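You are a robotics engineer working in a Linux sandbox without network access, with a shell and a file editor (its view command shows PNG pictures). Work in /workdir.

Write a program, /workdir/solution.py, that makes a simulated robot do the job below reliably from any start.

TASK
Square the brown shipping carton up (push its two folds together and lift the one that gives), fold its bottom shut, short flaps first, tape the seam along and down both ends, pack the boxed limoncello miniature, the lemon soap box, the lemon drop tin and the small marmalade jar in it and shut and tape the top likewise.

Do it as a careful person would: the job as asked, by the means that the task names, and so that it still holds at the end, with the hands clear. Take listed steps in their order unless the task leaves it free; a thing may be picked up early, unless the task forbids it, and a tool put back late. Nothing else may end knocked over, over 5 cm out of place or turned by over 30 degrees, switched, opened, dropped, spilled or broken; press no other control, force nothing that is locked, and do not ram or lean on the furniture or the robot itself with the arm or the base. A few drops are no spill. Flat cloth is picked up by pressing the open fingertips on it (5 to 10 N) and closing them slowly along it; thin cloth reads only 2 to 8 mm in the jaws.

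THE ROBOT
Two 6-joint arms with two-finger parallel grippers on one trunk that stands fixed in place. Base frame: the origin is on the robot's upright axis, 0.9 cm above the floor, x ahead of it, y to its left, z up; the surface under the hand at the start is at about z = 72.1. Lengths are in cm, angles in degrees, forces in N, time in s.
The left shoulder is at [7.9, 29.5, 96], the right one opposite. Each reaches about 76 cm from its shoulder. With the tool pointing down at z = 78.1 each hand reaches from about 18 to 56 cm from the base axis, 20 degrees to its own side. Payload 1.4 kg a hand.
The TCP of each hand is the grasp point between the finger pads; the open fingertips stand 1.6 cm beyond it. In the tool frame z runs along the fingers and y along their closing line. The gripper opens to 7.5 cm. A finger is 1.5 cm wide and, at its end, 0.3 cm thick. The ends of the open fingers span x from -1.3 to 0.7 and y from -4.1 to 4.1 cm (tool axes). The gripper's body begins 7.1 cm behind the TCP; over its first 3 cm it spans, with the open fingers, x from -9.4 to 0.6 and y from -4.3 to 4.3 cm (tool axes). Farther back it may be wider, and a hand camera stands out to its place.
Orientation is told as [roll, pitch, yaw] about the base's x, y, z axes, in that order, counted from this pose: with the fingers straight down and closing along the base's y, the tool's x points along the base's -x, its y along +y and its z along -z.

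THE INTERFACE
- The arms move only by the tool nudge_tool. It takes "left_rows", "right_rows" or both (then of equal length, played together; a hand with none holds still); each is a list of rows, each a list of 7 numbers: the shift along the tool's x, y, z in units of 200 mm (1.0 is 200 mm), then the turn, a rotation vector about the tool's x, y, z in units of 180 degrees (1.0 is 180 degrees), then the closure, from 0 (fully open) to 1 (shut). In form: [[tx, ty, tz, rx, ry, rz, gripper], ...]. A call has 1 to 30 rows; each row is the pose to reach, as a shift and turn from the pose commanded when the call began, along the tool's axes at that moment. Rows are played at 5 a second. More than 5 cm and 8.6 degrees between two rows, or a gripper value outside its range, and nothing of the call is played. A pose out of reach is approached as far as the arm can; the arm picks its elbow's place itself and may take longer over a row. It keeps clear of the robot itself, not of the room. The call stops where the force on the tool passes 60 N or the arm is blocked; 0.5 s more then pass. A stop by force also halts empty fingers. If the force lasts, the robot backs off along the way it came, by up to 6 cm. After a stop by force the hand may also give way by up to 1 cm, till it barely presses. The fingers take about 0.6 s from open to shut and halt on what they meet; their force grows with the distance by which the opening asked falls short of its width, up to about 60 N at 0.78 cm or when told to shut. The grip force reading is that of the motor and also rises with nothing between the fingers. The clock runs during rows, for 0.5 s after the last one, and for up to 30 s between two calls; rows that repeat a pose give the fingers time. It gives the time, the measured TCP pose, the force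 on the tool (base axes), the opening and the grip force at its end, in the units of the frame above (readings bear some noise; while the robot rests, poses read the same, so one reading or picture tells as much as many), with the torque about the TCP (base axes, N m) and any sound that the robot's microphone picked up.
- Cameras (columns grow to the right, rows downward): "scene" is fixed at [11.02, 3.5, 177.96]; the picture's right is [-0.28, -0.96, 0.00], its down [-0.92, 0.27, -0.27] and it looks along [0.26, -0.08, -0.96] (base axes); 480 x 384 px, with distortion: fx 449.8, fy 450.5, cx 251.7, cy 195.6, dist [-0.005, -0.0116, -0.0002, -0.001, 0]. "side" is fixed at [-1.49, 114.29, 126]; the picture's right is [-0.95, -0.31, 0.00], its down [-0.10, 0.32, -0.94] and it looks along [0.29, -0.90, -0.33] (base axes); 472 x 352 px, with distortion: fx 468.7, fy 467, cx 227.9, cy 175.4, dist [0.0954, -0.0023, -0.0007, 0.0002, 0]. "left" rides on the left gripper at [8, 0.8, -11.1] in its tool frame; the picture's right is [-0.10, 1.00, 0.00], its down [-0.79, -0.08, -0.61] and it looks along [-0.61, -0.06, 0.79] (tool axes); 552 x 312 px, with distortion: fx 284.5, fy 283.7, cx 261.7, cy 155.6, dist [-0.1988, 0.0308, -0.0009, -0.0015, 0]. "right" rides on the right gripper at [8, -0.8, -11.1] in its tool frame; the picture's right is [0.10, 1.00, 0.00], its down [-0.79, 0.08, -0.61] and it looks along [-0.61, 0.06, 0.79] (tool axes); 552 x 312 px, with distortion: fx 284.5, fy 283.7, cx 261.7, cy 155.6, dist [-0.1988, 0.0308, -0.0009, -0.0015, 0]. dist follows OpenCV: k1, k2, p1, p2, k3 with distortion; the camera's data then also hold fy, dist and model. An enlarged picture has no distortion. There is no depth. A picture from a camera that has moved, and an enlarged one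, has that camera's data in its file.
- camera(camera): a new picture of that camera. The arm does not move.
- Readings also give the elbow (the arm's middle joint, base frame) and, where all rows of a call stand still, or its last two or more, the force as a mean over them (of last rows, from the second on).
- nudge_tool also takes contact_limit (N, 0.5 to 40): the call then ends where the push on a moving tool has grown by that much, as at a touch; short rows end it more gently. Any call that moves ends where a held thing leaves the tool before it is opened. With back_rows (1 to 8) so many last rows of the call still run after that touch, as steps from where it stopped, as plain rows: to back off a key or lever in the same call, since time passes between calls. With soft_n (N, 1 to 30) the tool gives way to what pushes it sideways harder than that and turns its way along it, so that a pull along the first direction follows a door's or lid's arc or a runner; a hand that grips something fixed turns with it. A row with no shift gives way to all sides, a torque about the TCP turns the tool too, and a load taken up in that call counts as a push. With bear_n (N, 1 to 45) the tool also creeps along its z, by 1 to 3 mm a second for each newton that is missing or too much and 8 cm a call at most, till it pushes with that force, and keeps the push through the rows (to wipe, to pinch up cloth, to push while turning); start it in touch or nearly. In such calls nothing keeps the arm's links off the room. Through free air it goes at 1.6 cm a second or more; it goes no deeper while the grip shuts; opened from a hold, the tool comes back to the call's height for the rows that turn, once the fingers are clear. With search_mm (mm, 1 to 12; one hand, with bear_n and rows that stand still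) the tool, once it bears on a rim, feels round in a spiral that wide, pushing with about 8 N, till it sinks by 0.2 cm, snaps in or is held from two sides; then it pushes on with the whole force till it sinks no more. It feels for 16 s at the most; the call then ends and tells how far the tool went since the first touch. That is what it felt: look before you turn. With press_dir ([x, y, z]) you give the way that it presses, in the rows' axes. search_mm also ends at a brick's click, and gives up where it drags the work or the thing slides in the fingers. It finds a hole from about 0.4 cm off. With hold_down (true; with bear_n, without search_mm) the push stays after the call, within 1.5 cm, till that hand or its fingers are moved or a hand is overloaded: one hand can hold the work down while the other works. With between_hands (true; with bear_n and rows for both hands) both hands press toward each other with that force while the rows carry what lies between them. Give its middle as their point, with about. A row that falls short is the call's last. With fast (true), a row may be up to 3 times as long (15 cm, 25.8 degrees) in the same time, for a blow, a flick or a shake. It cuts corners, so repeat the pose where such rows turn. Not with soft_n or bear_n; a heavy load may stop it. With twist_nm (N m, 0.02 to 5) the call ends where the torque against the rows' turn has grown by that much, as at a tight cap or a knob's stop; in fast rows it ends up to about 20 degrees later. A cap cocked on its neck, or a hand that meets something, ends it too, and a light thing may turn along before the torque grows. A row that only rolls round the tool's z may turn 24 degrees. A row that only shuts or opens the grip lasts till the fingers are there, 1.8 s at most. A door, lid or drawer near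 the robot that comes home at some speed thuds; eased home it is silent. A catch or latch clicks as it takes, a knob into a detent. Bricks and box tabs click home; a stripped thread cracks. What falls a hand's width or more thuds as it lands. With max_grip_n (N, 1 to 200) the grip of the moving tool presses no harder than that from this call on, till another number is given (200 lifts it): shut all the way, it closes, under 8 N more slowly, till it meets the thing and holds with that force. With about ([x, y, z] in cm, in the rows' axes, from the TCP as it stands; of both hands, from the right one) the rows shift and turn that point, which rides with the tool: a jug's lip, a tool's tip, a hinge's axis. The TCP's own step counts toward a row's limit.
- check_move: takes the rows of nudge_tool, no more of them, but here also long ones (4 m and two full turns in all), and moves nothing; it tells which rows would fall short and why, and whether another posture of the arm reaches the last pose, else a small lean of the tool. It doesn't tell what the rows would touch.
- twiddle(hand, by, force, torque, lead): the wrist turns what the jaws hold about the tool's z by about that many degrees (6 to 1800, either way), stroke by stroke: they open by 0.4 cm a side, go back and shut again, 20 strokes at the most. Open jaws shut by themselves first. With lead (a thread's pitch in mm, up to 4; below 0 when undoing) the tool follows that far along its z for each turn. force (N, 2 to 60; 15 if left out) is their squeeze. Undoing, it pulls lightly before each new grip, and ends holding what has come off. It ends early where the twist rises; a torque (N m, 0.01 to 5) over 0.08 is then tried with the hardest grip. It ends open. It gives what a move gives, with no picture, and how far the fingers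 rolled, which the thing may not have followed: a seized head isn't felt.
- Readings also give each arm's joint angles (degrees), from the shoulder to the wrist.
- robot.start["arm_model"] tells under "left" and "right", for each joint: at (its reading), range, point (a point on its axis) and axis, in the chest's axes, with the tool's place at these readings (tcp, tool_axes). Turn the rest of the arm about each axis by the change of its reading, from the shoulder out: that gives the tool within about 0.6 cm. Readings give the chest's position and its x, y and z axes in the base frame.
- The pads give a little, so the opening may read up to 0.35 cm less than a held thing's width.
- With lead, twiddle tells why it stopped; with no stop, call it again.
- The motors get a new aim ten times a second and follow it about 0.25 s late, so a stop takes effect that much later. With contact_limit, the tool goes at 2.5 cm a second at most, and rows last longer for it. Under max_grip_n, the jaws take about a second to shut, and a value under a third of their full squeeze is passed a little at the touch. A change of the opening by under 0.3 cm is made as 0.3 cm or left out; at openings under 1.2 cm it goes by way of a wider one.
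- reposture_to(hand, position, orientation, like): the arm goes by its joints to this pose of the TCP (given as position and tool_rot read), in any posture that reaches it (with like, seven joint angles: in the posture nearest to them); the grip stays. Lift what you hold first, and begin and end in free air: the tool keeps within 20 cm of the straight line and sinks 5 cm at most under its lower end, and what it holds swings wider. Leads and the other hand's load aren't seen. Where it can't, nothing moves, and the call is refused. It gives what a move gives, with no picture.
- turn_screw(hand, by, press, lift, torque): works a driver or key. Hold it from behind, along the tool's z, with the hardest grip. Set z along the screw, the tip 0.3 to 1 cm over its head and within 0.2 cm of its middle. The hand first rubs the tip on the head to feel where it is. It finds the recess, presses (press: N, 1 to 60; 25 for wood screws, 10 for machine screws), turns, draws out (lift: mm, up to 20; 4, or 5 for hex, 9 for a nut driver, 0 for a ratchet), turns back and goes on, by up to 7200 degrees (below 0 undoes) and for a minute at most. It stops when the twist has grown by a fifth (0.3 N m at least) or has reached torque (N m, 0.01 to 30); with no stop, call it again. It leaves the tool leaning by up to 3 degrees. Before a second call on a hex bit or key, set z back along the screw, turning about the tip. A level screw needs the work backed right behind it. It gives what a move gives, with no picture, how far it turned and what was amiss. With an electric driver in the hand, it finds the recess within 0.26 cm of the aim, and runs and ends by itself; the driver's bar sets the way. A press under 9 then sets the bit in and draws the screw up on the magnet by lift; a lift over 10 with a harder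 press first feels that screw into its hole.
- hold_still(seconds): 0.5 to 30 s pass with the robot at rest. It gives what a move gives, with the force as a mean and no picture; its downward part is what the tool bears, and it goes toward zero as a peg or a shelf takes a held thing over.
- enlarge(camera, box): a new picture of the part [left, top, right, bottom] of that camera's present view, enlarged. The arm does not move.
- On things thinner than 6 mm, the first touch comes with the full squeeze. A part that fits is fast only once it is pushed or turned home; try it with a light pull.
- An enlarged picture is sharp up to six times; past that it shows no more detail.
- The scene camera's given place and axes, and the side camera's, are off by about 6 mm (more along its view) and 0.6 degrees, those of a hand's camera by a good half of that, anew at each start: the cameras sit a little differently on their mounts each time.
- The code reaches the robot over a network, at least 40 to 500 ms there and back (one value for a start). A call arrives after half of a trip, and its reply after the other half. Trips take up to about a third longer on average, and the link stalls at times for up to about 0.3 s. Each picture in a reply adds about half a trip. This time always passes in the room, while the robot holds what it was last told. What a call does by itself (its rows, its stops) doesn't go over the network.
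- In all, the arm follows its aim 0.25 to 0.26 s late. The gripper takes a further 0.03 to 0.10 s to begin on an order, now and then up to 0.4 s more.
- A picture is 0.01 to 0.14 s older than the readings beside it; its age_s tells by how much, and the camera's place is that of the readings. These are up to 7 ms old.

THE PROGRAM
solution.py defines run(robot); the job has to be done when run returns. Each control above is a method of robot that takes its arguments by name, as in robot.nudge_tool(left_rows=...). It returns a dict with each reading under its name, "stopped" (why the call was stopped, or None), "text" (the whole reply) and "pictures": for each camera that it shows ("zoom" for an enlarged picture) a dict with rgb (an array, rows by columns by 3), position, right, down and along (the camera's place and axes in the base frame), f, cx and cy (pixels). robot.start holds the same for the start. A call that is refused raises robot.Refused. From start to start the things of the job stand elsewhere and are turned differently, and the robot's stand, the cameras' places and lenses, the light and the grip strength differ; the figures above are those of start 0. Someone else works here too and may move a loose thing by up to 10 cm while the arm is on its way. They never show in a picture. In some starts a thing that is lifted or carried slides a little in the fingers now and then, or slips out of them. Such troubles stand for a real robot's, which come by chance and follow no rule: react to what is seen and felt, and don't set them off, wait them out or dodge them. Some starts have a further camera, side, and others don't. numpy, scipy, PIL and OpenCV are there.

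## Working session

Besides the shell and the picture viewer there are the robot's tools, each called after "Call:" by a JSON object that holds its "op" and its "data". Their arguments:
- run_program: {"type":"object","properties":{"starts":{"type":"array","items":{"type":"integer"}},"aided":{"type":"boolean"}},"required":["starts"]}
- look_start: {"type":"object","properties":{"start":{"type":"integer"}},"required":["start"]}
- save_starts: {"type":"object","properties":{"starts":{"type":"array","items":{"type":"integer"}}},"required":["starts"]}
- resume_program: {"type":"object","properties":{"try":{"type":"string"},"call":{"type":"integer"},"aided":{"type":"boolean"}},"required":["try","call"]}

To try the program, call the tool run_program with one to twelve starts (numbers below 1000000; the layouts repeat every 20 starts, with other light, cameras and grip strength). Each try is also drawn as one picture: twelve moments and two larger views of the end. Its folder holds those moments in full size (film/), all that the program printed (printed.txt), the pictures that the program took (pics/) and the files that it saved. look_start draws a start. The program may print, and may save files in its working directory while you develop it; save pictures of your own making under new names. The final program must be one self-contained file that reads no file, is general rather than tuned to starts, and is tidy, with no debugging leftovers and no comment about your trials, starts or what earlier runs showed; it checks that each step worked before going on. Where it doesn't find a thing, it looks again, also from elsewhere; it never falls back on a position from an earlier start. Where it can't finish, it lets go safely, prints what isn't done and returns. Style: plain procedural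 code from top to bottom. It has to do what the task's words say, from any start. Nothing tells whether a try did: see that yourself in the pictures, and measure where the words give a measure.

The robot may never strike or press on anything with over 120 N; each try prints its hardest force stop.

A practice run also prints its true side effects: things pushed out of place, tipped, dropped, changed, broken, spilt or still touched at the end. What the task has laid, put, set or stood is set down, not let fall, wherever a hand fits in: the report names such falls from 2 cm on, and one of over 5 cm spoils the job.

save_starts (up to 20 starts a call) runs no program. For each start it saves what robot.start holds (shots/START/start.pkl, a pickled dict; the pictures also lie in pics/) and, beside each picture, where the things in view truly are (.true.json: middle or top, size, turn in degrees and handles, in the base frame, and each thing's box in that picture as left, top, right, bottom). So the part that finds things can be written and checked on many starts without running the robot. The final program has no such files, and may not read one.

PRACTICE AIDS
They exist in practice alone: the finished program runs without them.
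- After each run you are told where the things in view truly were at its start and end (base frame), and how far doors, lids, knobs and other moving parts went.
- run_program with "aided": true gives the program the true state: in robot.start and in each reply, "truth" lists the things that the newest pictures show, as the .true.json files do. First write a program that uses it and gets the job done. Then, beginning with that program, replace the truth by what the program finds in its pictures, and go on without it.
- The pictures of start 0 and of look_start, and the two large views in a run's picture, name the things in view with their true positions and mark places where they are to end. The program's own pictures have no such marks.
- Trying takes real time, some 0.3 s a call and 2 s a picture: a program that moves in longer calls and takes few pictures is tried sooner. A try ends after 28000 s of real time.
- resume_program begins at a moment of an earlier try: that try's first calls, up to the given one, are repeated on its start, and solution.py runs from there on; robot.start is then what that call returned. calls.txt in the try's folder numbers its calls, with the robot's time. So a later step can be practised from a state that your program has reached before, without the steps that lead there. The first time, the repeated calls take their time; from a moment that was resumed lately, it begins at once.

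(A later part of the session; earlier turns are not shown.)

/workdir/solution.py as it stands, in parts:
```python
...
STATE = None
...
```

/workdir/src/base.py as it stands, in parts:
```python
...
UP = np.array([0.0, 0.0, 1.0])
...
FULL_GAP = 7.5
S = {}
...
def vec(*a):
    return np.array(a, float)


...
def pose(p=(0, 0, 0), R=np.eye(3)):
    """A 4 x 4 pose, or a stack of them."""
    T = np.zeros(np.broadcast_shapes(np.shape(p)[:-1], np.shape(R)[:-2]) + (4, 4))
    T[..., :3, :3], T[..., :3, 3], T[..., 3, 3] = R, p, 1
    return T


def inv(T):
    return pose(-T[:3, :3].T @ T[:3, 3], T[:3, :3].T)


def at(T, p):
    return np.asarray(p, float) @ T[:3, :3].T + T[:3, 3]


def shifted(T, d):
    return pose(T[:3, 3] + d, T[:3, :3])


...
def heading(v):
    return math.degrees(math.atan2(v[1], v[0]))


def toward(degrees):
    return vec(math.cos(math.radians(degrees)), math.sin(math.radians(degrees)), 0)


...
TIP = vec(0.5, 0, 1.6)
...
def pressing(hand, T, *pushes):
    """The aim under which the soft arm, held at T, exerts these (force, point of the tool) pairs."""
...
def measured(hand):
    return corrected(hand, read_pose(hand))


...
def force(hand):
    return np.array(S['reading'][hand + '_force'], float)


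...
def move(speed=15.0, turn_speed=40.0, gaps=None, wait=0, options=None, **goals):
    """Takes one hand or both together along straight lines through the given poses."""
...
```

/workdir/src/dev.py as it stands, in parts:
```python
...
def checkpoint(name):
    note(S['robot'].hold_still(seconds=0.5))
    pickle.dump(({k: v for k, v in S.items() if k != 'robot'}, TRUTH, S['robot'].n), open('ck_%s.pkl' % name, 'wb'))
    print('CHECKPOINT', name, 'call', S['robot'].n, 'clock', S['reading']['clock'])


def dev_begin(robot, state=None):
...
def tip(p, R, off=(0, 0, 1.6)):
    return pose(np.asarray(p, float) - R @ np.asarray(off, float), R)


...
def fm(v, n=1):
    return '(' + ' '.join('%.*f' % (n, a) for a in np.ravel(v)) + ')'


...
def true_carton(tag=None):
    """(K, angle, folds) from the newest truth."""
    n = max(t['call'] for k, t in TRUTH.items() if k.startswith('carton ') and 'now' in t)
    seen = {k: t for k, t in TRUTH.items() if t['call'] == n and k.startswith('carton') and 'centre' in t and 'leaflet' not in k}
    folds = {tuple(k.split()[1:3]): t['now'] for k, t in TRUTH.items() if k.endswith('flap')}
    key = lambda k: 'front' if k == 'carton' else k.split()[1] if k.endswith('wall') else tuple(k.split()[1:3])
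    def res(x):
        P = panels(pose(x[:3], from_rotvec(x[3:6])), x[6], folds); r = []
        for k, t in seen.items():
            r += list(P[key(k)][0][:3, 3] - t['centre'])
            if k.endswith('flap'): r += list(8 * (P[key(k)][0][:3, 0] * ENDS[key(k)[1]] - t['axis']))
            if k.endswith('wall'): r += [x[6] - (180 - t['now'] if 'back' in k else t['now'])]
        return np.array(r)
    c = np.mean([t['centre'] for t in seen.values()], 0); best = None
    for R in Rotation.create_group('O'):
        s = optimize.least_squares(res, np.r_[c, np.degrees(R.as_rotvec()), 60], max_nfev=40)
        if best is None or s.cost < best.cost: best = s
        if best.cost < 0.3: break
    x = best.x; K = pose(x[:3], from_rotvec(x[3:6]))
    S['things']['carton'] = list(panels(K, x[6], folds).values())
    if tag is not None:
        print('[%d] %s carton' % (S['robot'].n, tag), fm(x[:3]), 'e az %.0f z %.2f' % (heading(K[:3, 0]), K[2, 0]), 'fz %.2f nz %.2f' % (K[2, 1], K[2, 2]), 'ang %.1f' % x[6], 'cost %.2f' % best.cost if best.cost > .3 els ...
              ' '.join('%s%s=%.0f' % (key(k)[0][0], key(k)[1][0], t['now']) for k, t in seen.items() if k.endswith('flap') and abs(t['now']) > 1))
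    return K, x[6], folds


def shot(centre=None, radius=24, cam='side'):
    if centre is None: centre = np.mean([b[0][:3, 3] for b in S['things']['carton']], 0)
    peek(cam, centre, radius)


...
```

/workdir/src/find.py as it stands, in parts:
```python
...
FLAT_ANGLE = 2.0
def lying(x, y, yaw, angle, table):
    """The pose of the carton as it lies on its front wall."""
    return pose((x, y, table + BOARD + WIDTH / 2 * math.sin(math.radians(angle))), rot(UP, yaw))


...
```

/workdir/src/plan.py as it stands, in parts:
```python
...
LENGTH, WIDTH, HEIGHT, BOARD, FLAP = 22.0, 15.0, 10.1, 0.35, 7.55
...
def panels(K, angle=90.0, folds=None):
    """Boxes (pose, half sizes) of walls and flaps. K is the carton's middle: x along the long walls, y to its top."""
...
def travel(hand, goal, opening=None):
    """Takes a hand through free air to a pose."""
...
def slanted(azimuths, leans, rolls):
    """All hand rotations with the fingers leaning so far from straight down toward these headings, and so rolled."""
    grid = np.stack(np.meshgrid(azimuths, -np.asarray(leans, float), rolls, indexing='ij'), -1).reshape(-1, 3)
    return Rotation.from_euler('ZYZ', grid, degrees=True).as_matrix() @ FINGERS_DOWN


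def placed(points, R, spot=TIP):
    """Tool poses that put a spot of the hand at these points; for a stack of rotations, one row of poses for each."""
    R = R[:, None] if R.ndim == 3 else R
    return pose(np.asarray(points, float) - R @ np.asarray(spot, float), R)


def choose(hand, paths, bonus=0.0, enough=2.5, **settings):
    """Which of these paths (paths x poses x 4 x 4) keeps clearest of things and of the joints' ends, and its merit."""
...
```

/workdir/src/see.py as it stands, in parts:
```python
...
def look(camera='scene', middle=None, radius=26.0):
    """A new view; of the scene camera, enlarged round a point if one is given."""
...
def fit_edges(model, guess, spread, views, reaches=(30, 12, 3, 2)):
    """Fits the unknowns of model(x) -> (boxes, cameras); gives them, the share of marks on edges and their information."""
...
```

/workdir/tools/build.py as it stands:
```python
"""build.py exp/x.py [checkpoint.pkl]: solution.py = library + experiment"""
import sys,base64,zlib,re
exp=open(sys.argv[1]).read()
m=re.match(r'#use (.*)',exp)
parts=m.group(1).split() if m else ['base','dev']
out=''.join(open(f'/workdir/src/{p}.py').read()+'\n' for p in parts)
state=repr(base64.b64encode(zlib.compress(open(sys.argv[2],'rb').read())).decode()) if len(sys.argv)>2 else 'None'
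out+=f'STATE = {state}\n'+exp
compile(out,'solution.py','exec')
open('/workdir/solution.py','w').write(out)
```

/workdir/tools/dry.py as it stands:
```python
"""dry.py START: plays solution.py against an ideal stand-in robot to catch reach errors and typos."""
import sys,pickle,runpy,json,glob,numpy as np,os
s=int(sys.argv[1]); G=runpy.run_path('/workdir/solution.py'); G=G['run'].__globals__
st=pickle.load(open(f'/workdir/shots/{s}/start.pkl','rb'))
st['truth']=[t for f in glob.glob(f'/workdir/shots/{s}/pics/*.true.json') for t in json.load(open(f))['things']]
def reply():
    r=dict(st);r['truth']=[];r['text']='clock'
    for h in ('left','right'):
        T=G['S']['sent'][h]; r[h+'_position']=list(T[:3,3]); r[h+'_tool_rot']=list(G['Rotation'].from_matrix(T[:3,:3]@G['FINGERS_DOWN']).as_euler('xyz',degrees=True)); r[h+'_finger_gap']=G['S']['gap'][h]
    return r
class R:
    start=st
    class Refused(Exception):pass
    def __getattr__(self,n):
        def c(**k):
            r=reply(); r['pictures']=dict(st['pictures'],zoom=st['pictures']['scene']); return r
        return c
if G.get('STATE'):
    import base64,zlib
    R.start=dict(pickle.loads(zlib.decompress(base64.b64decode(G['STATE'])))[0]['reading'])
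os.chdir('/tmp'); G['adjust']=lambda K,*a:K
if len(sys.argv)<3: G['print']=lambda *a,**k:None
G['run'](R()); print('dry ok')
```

View /workdir/view/a.png

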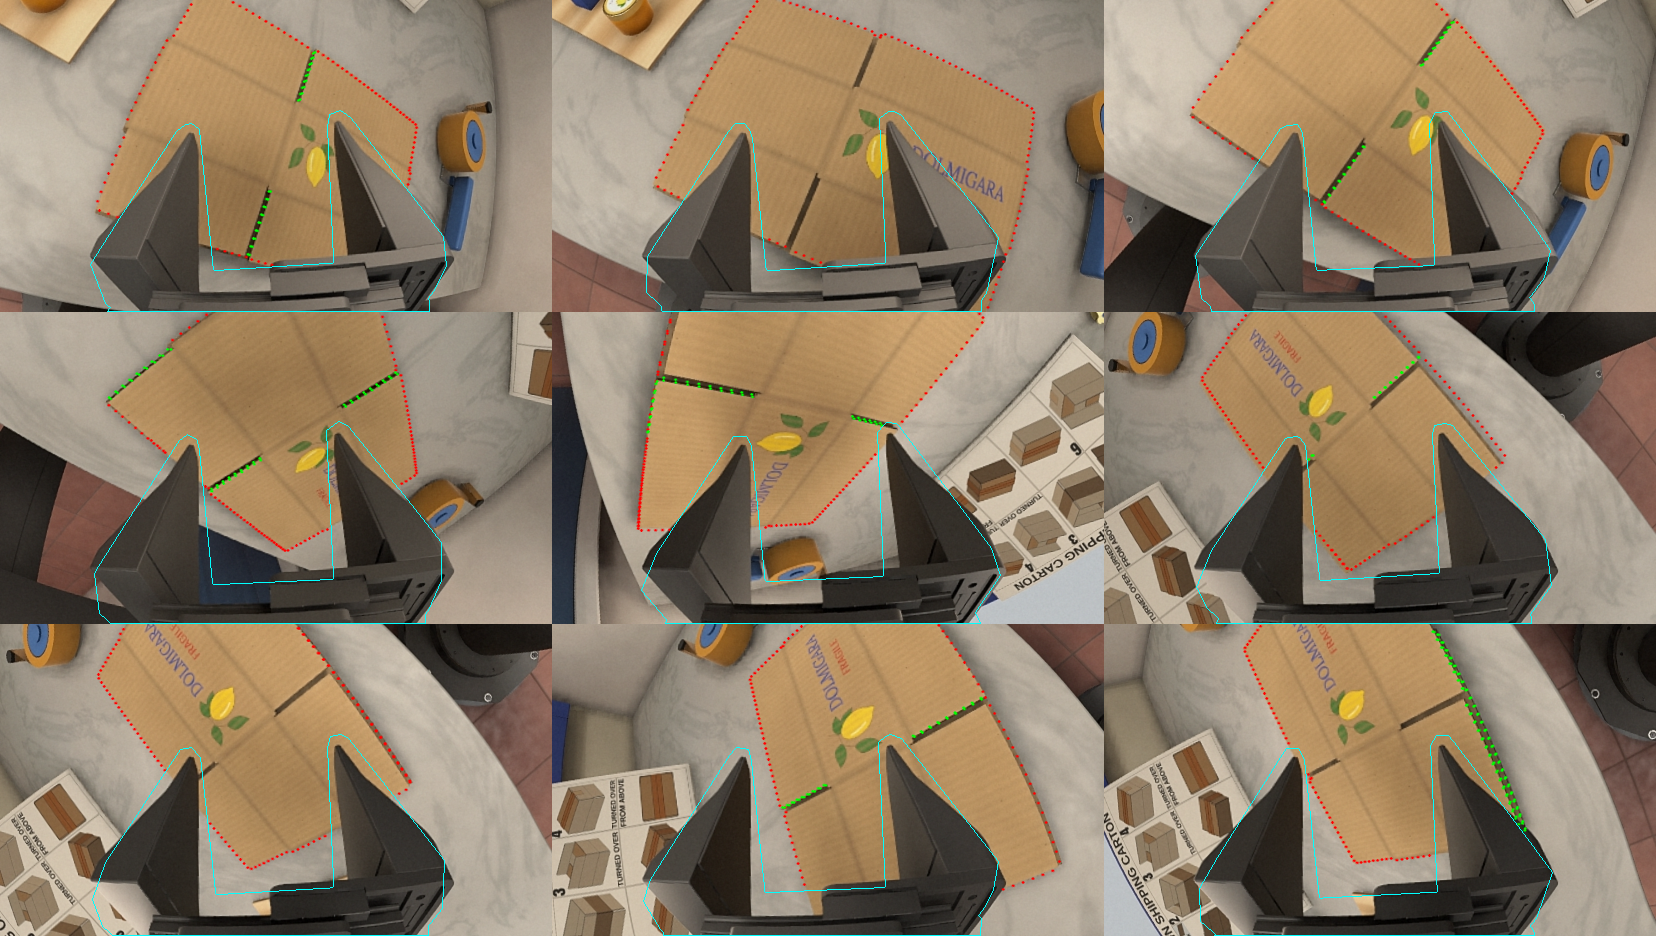

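```bash
cd /workdir; cat > src/square.py <<'E'
# ---------------------------------------------------------------- squaring the carton

def note_carton(K, angle, folds=None):
    S['carton'], S['angle'] = K, angle
    S['folds'] = S.get('folds', {}) if folds is None else folds
    S['things']['carton'] = list(panels(K, angle, S['folds']).values())


def see_lying(angle, angle_spread, spread=1.5):
    """Finds the carton again as it lies on its front wall; gives the frame of that wall's middle on the bench."""
    wall = bench_frame()
    view = look('scene', S['carton'][:3, 3], 30)

    def carton(v):
        return lying(*(vec(*v[:2], 0) + WIDTH / 2 * math.cos(math.radians(v[3])) * toward(v[2]))[:2], v[2], v[3], S['table'])

    found, share, _ = fit_edges(lambda v: (list(panels(carton(v), v[3]).values()), [view['pose']]),
                                (*wall[:2, 3], heading(wall[:3, 0]), angle), (spread, spread, 4 * spread, angle_spread), [view], (45, 20, 8, 3, 2))
    if S.get('verbose'):
        print('   lying', np.round(carton(found)[:3, 3], 1), np.round(found[2:], 1), 'share %.2f' % share)
    note_carton(carton(found), found[3])
    return bench_frame()


def bench_frame():
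    C = S['carton'] @ pose((-WIDTH / 2 * math.cos(math.radians(S['angle'])), 0, 0))
    C[2, 3] = S['table']
    return C


def feel_bench(hand, T, spot):
    """Lowers a fingertip from just above the bench on to it; how much higher than thought it stands there."""
    move(speed=6, **{hand: shifted(T, 0.8 * UP)})
    move(speed=2, wait=2, **{hand: pressing(hand, shifted(T, -0.2 * UP), (-2 * UP, spot))})
    return at(measured(hand), spot)[2] - S['table']


def pin_lower_flap():
    """Slips a fingertip of the left hand between the two layers and presses the lower flap on the bench."""
    C, spot = bench_frame(), TIP + (0, -4, 0)
    edge = -HEIGHT / 2 - FLAP
    turns = slanted(heading(C[:3, 1]) - np.arange(0, 51, 10), (44, 48, 52, 56), [-90])
    R = turns[choose('left', placed(at(C, [(2, edge - 1.5, 0), (2, edge + 2, 0.4)]), turns, spot), enough=1.5, opening=FULL_GAP,
                     touching=True, bonus=2 * turns[:, :, 2] @ C[:3, 1])[0]]

    def tip_at(y, z):
        return placed(at(C, (2, edge + y, z)), R, spot)

    travel('left', tip_at(-1.5, 4), FULL_GAP)
    rise = feel_bench('left', tip_at(-1.5, 0), spot)
    dbg('table', 'left', spot, C)
    move(left=[tip_at(-1.5, rise + 1), tip_at(-0.6, rise + 0.8)], speed=2, wait=1)
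    dbg('up', 'left', spot, C)
    rise -= at(measured('left'), spot)[2] - S['table'] - rise - 0.8
    move(left=[tip_at(0.6, rise + 0.75)], speed=1.5)
    dbg('in', 'left', spot, C); look('left')
    move(left=[tip_at(2.6, rise + 0.15)], speed=1.5)
    dbg('in', 'left', spot, C); look('left')
    move(left=pressing('left', measured('left'), (-6 * UP, spot)), speed=3, wait=1)
    dbg('press', 'left', spot, C); look('left')


def fold_lifter(C, points):
    """The turn of the right hand with which its lower finger goes under the raised fold, and that finger's tip."""
    spot = TIP + (0, -3.9, 0)
    turns = slanted(heading(-C[:3, 0]) + np.arange(-30, 11, 10), (34, 40, 46), (-105, -90, -75, -60))
    face = turns[:, :, 1] @ C[:3, :3]
    return turns[choose('right', placed(at(C, points), turns, spot), enough=1.5, opening=FULL_GAP, touching=True,
                        bonus=face[:, 2] - 3 * np.abs(face[:, 1]))[0]], spot


def fold_place(angle, reach=WIDTH):
    return vec(LENGTH / 2 + reach * math.cos(math.radians(angle)), 0, reach * math.sin(math.radians(angle)))


def lift_fold():
    """With the lower flap pinned, lifts the raised fold so that the creases start to give."""
    C = see_lying(FLAT_ANGLE, 0.1)
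    R, spot = fold_lifter(C, [(27.5, -3, 0), (23, -3, 7)])

    def tip_at(x, z):
        return placed(at(C, (x, -3, z)), R, spot)

    travel('right', tip_at(27.5, 4), FULL_GAP)
    rise = feel_bench('right', tip_at(27.5, 0), spot)
    move(right=[tip_at(27.3, rise), tip_at(25, rise)], speed=2)
    dbg('under', 'right', spot, C)
    move(right=[tip_at(24.7, rise + 2), tip_at(24, rise + 5)], speed=3, wait=1)
    dbg('lifted', 'right', spot, C); shot(); true_carton('lifted')
    move(right=[tip_at(25.5, rise + 1), tip_at(28, rise + 1)], speed=4)
    there = measured('left')
    move(left=[there, shifted(there, -2.5 * C[:3, 1] + 0.5 * UP), shifted(there, -4 * C[:3, 1] + 5 * UP)], speed=5)


def push_folds(goal=85):
    """The left hand stands against the left fold while the right one pushes the other fold toward it and up."""
    C = bench_frame()
    turns = slanted(heading(C[:3, 0]) + np.arange(0, 61, 10), (20, 25, 30, 35, 40), range(30, 106, 15))
    face = turns[:, :, 1] @ C[:3, :3]
    face *= np.sign(face[:, :1])
    P = placed(at(C, [(-12.3, 0, 5), (-12.3, 0, 0)]), turns)
    stop = P[choose('left', P, enough=1.5, opening=0.1, touching=True, bonus=-3 * np.abs(face[:, 2] - 0.3) - 2 * np.abs(face[:, 1]))[0]]
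    travel('left', stop[0], 0.1)
    move(left=[stop[1], pressing('left', stop[1], (-5 * UP, TIP))], speed=5)
    R, spot = fold_lifter(C, [(27.5, 0, 1), fold_place(goal, 13.5)])
    move(right=[placed(at(C, p), R, spot) for p in ((28, 0, 0.6), (23, 0, 0.6))], speed=4)
    for p in [(21.5, 0, 0.8), (20, 0, 1.5), (18.5, 0, 3), (17.5, 0, 6), (16.5, 0, 9), fold_place(70, 13) - (2, 0, 0), fold_place(goal, 13) - (2, 0, 0)]:
        move(right=placed(at(C, p), R, spot), speed=3)
        dbg('', 'left', TIP, C, end=' '); dbg('', 'right', spot, C, end=' '); true_carton('')
    shot()
    move(right=[placed(at(C, p), R, spot) for p in (fold_place(60, 13), fold_place(30, 14), (27, 0, 4))], speed=6)
    move(left=[stop[1], shifted(stop[0], -2 * C[:3, 0])])
E
cat >> src/dev.py <<'E'


def dbg(tag, hand, spot=TIP, C=np.eye(4), end='\n'):
    print(tag, hand[0], fm(at(inv(C) @ measured(hand), spot), 2 if tag else 1) + fm(force(hand), 0), end=end)
E
cat > exp/e8.py <<'E'
#use base plan see find square dev
def run(robot):
    robot=dev_begin(robot,STATE); S['whole']=look(); note_carton(S['K'],2)
    pin_lower_flap(); lift_fold(); see_lying(8,4); true_carton('cracked'); checkpoint('crack')
    push_folds(); see_lying(35,10); true_carton('open'); checkpoint('open')
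E
sed -i "s/    S\['things'\]\['carton'\] = list(panels(K, x\[6\], folds).values())/    if 'carton' not in S: S['things']['carton'] = list(panels(K, x[6], folds).values())/; s/if k != 'robot'}, TRUTH/if k not in ('robot', 'whole')}, TRUTH/" src/dev.py
python3 tools/build.py exp/e8.py runs/020_start15/ck_cal.pkl && python3 tools/dry.py 15 v 2>&1| cut -c1-200 | grep -v "^ l\|carton (" | tail -22
```

```text
   choose left 24 free 2.0 room 42 z [ 0.78 -0.08 -0.62] q [ 66.  65.  75.   8. 133. -43.]
table l (1.62 -14.65 -1.24)(0 -0 -1)
up l (1.98 -13.21 -0.46)(0 -0 -1)
in l (1.98 -12.01 -0.49)(0 -0 -1)
in l (1.98 -10.01 -1.09)(0 -0 -1)
press l (0.68 -11.90 -4.40)(0 -0 -1)
   lying [ 49.  -18.6  71.9] [-95.8   2. ] share 0.88
   choose right 60 free 3.7 room 42 z [ 0.31  0.65 -0.69] q [-20.  39.  99.  36.  44.  -7.]
under r (25.00 -3.00 -0.80)(0 -0 0)
lifted r (24.00 -3.00 4.20)(0 -0 0)
   lying [ 48.8 -18.5  72.6] [-96.3   6.8] share 0.89
CHECKPOINT crack call 83 clock 0.0
   choose left 187 free 2.8 room 38 z [ 0.29 -0.31 -0.91] q [28. 61. 72. 23. 82. 28.]
   choose right 58 free 4.7 room 42 z [ 0.32  0.64 -0.69] q [-5. 32. 96. 31. 48. 15.]
   lying [ 48.6 -17.4  75.7] [-97.3  32.1] share 0.57
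CHECKPOINT open call 98 clock 0.0
dry ok
```

```bash
cd /workdir && wc -l src/*.py solution.py && cat exp/e8.py && cat src/square.py
```

```text
   313 src/base.py
   157 src/dev.py
   129 src/find.py
   130 src/plan.py
   196 src/see.py
   112 src/square.py
  1049 solution.py
  2086 total
#use base plan see find square dev
def run(robot):
    robot=dev_begin(robot,STATE); S['whole']=look(); note_carton(S['K'],2)
    pin_lower_flap(); lift_fold(); see_lying(8,4); true_carton('cracked'); checkpoint('crack')
    push_folds(); see_lying(35,10); true_carton('open'); checkpoint('open')
# ---------------------------------------------------------------- squaring the carton

def note_carton(K, angle, folds=None):
    S['carton'], S['angle'] = K, angle
    S['folds'] = S.get('folds', {}) if folds is None else folds
    S['things']['carton'] = list(panels(K, angle, S['folds']).values())


def see_lying(angle, angle_spread, spread=1.5):
    """Finds the carton again as it lies on its front wall; gives the frame of that wall's middle on the bench."""
    wall = bench_frame()
    view = look('scene', S['carton'][:3, 3], 30)

    def carton(v):
        return lying(*(vec(*v[:2], 0) + WIDTH / 2 * math.cos(math.radians(v[3])) * toward(v[2]))[:2], v[2], v[3], S['table'])

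    found, share, _ = fit_edges(lambda v: (list(panels(carton(v), v[3]).values()), [view['pose']]),
                                (*wall[:2, 3], heading(wall[:3, 0]), angle), (spread, spread, 4 * spread, angle_spread), [view], (45, 20, 8, 3, 2))
    if S.get('verbose'):
        print('   lying', np.round(carton(found)[:3, 3], 1), np.round(found[2:], 1), 'share %.2f' % share)
    note_carton(carton(found), found[3])
    return bench_frame()


def bench_frame():
    C = S['carton'] @ pose((-WIDTH / 2 * math.cos(math.radians(S['angle'])), 0, 0))
    C[2, 3] = S['table']
    return C


def feel_bench(hand, T, spot):
    """Lowers a fingertip from just above the bench on to it; how much higher than thought it stands there."""
    move(speed=6, **{hand: shifted(T, 0.8 * UP)})
    move(speed=2, wait=2, **{hand: pressing(hand, shifted(T, -0.2 * UP), (-2 * UP, spot))})
    return at(measured(hand), spot)[2] - S['table']


def pin_lower_flap():
    """Slips a fingertip of the left hand between the two layers and presses the lower flap on the bench."""
    C, spot = bench_frame(), TIP + (0, -4, 0)
    edge = -HEIGHT / 2 - FLAP
    turns = slanted(heading(C[:3, 1]) - np.arange(0, 51, 10), (44, 48, 52, 56), [-90])
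    R = turns[choose('left', placed(at(C, [(2, edge - 1.5, 0), (2, edge + 2, 0.4)]), turns, spot), enough=1.5, opening=FULL_GAP,
                     touching=True, bonus=2 * turns[:, :, 2] @ C[:3, 1])[0]]

    def tip_at(y, z):
        return placed(at(C, (2, edge + y, z)), R, spot)

    travel('left', tip_at(-1.5, 4), FULL_GAP)
    rise = feel_bench('left', tip_at(-1.5, 0), spot)
    dbg('table', 'left', spot, C)
    move(left=[tip_at(-1.5, rise + 1), tip_at(-0.6, rise + 0.8)], speed=2, wait=1)
    dbg('up', 'left', spot, C)
    rise -= at(measured('left'), spot)[2] - S['table'] - rise - 0.8
    move(left=[tip_at(0.6, rise + 0.75)], speed=1.5)
    dbg('in', 'left', spot, C); look('left')
    move(left=[tip_at(2.6, rise + 0.15)], speed=1.5)
    dbg('in', 'left', spot, C); look('left')
    move(left=pressing('left', measured('left'), (-6 * UP, spot)), speed=3, wait=1)
    dbg('press', 'left', spot, C); look('left')


def fold_lifter(C, points):
    """The turn of the right hand with which its lower finger goes under the raised fold, and that finger's tip."""
    spot = TIP + (0, -3.9, 0)
    turns = slanted(heading(-C[:3, 0]) + np.arange(-30, 11, 10), (34, 40, 46), (-105, -90, -75, -60))
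    face = turns[:, :, 1] @ C[:3, :3]
    return turns[choose('right', placed(at(C, points), turns, spot), enough=1.5, opening=FULL_GAP, touching=True,
                        bonus=face[:, 2] - 3 * np.abs(face[:, 1]))[0]], spot


def fold_place(angle, reach=WIDTH):
    return vec(LENGTH / 2 + reach * math.cos(math.radians(angle)), 0, reach * math.sin(math.radians(angle)))


def lift_fold():
    """With the lower flap pinned, lifts the raised fold so that the creases start to give."""
    C = see_lying(FLAT_ANGLE, 0.1)
    R, spot = fold_lifter(C, [(27.5, -3, 0), (23, -3, 7)])

    def tip_at(x, z):
        return placed(at(C, (x, -3, z)), R, spot)

    travel('right', tip_at(27.5, 4), FULL_GAP)
    rise = feel_bench('right', tip_at(27.5, 0), spot)
    move(right=[tip_at(27.3, rise), tip_at(25, rise)], speed=2)
    dbg('under', 'right', spot, C)
    move(right=[tip_at(24.7, rise + 2), tip_at(24, rise + 5)], speed=3, wait=1)
    dbg('lifted', 'right', spot, C); shot(); true_carton('lifted')
    move(right=[tip_at(25.5, rise + 1), tip_at(28, rise + 1)], speed=4)
    there = measured('left')
    move(left=[there, shifted(there, -2.5 * C[:3, 1] + 0.5 * UP), shifted(there, -4 * C[:3, 1] + 5 * UP)], speed=5)


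def push_folds(goal=85):
    """The left hand stands against the left fold while the right one pushes the other fold toward it and up."""
    C = bench_frame()
    turns = slanted(heading(C[:3, 0]) + np.arange(0, 61, 10), (20, 25, 30, 35, 40), range(30, 106, 15))
    face = turns[:, :, 1] @ C[:3, :3]
    face *= np.sign(face[:, :1])
    P = placed(at(C, [(-12.3, 0, 5), (-12.3, 0, 0)]), turns)
    stop = P[choose('left', P, enough=1.5, opening=0.1, touching=True, bonus=-3 * np.abs(face[:, 2] - 0.3) - 2 * np.abs(face[:, 1]))[0]]
    travel('left', stop[0], 0.1)
    move(left=[stop[1], pressing('left', stop[1], (-5 * UP, TIP))], speed=5)
    R, spot = fold_lifter(C, [(27.5, 0, 1), fold_place(goal, 13.5)])
    move(right=[placed(at(C, p), R, spot) for p in ((28, 0, 0.6), (23, 0, 0.6))], speed=4)
    for p in [(21.5, 0, 0.8), (20, 0, 1.5), (18.5, 0, 3), (17.5, 0, 6), (16.5, 0, 9), fold_place(70, 13) - (2, 0, 0), fold_place(goal, 13) - (2, 0, 0)]:
        move(right=placed(at(C, p), R, spot), speed=3)
        dbg('', 'left', TIP, C, end=' '); dbg('', 'right', spot, C, end=' '); true_carton('')
    shot()
    move(right=[placed(at(C, p), R, spot) for p in (fold_place(60, 13), fold_place(30, 14), (27, 0, 4))], speed=6)
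    move(left=[stop[1], shifted(stop[0], -2 * C[:3, 0])])
```

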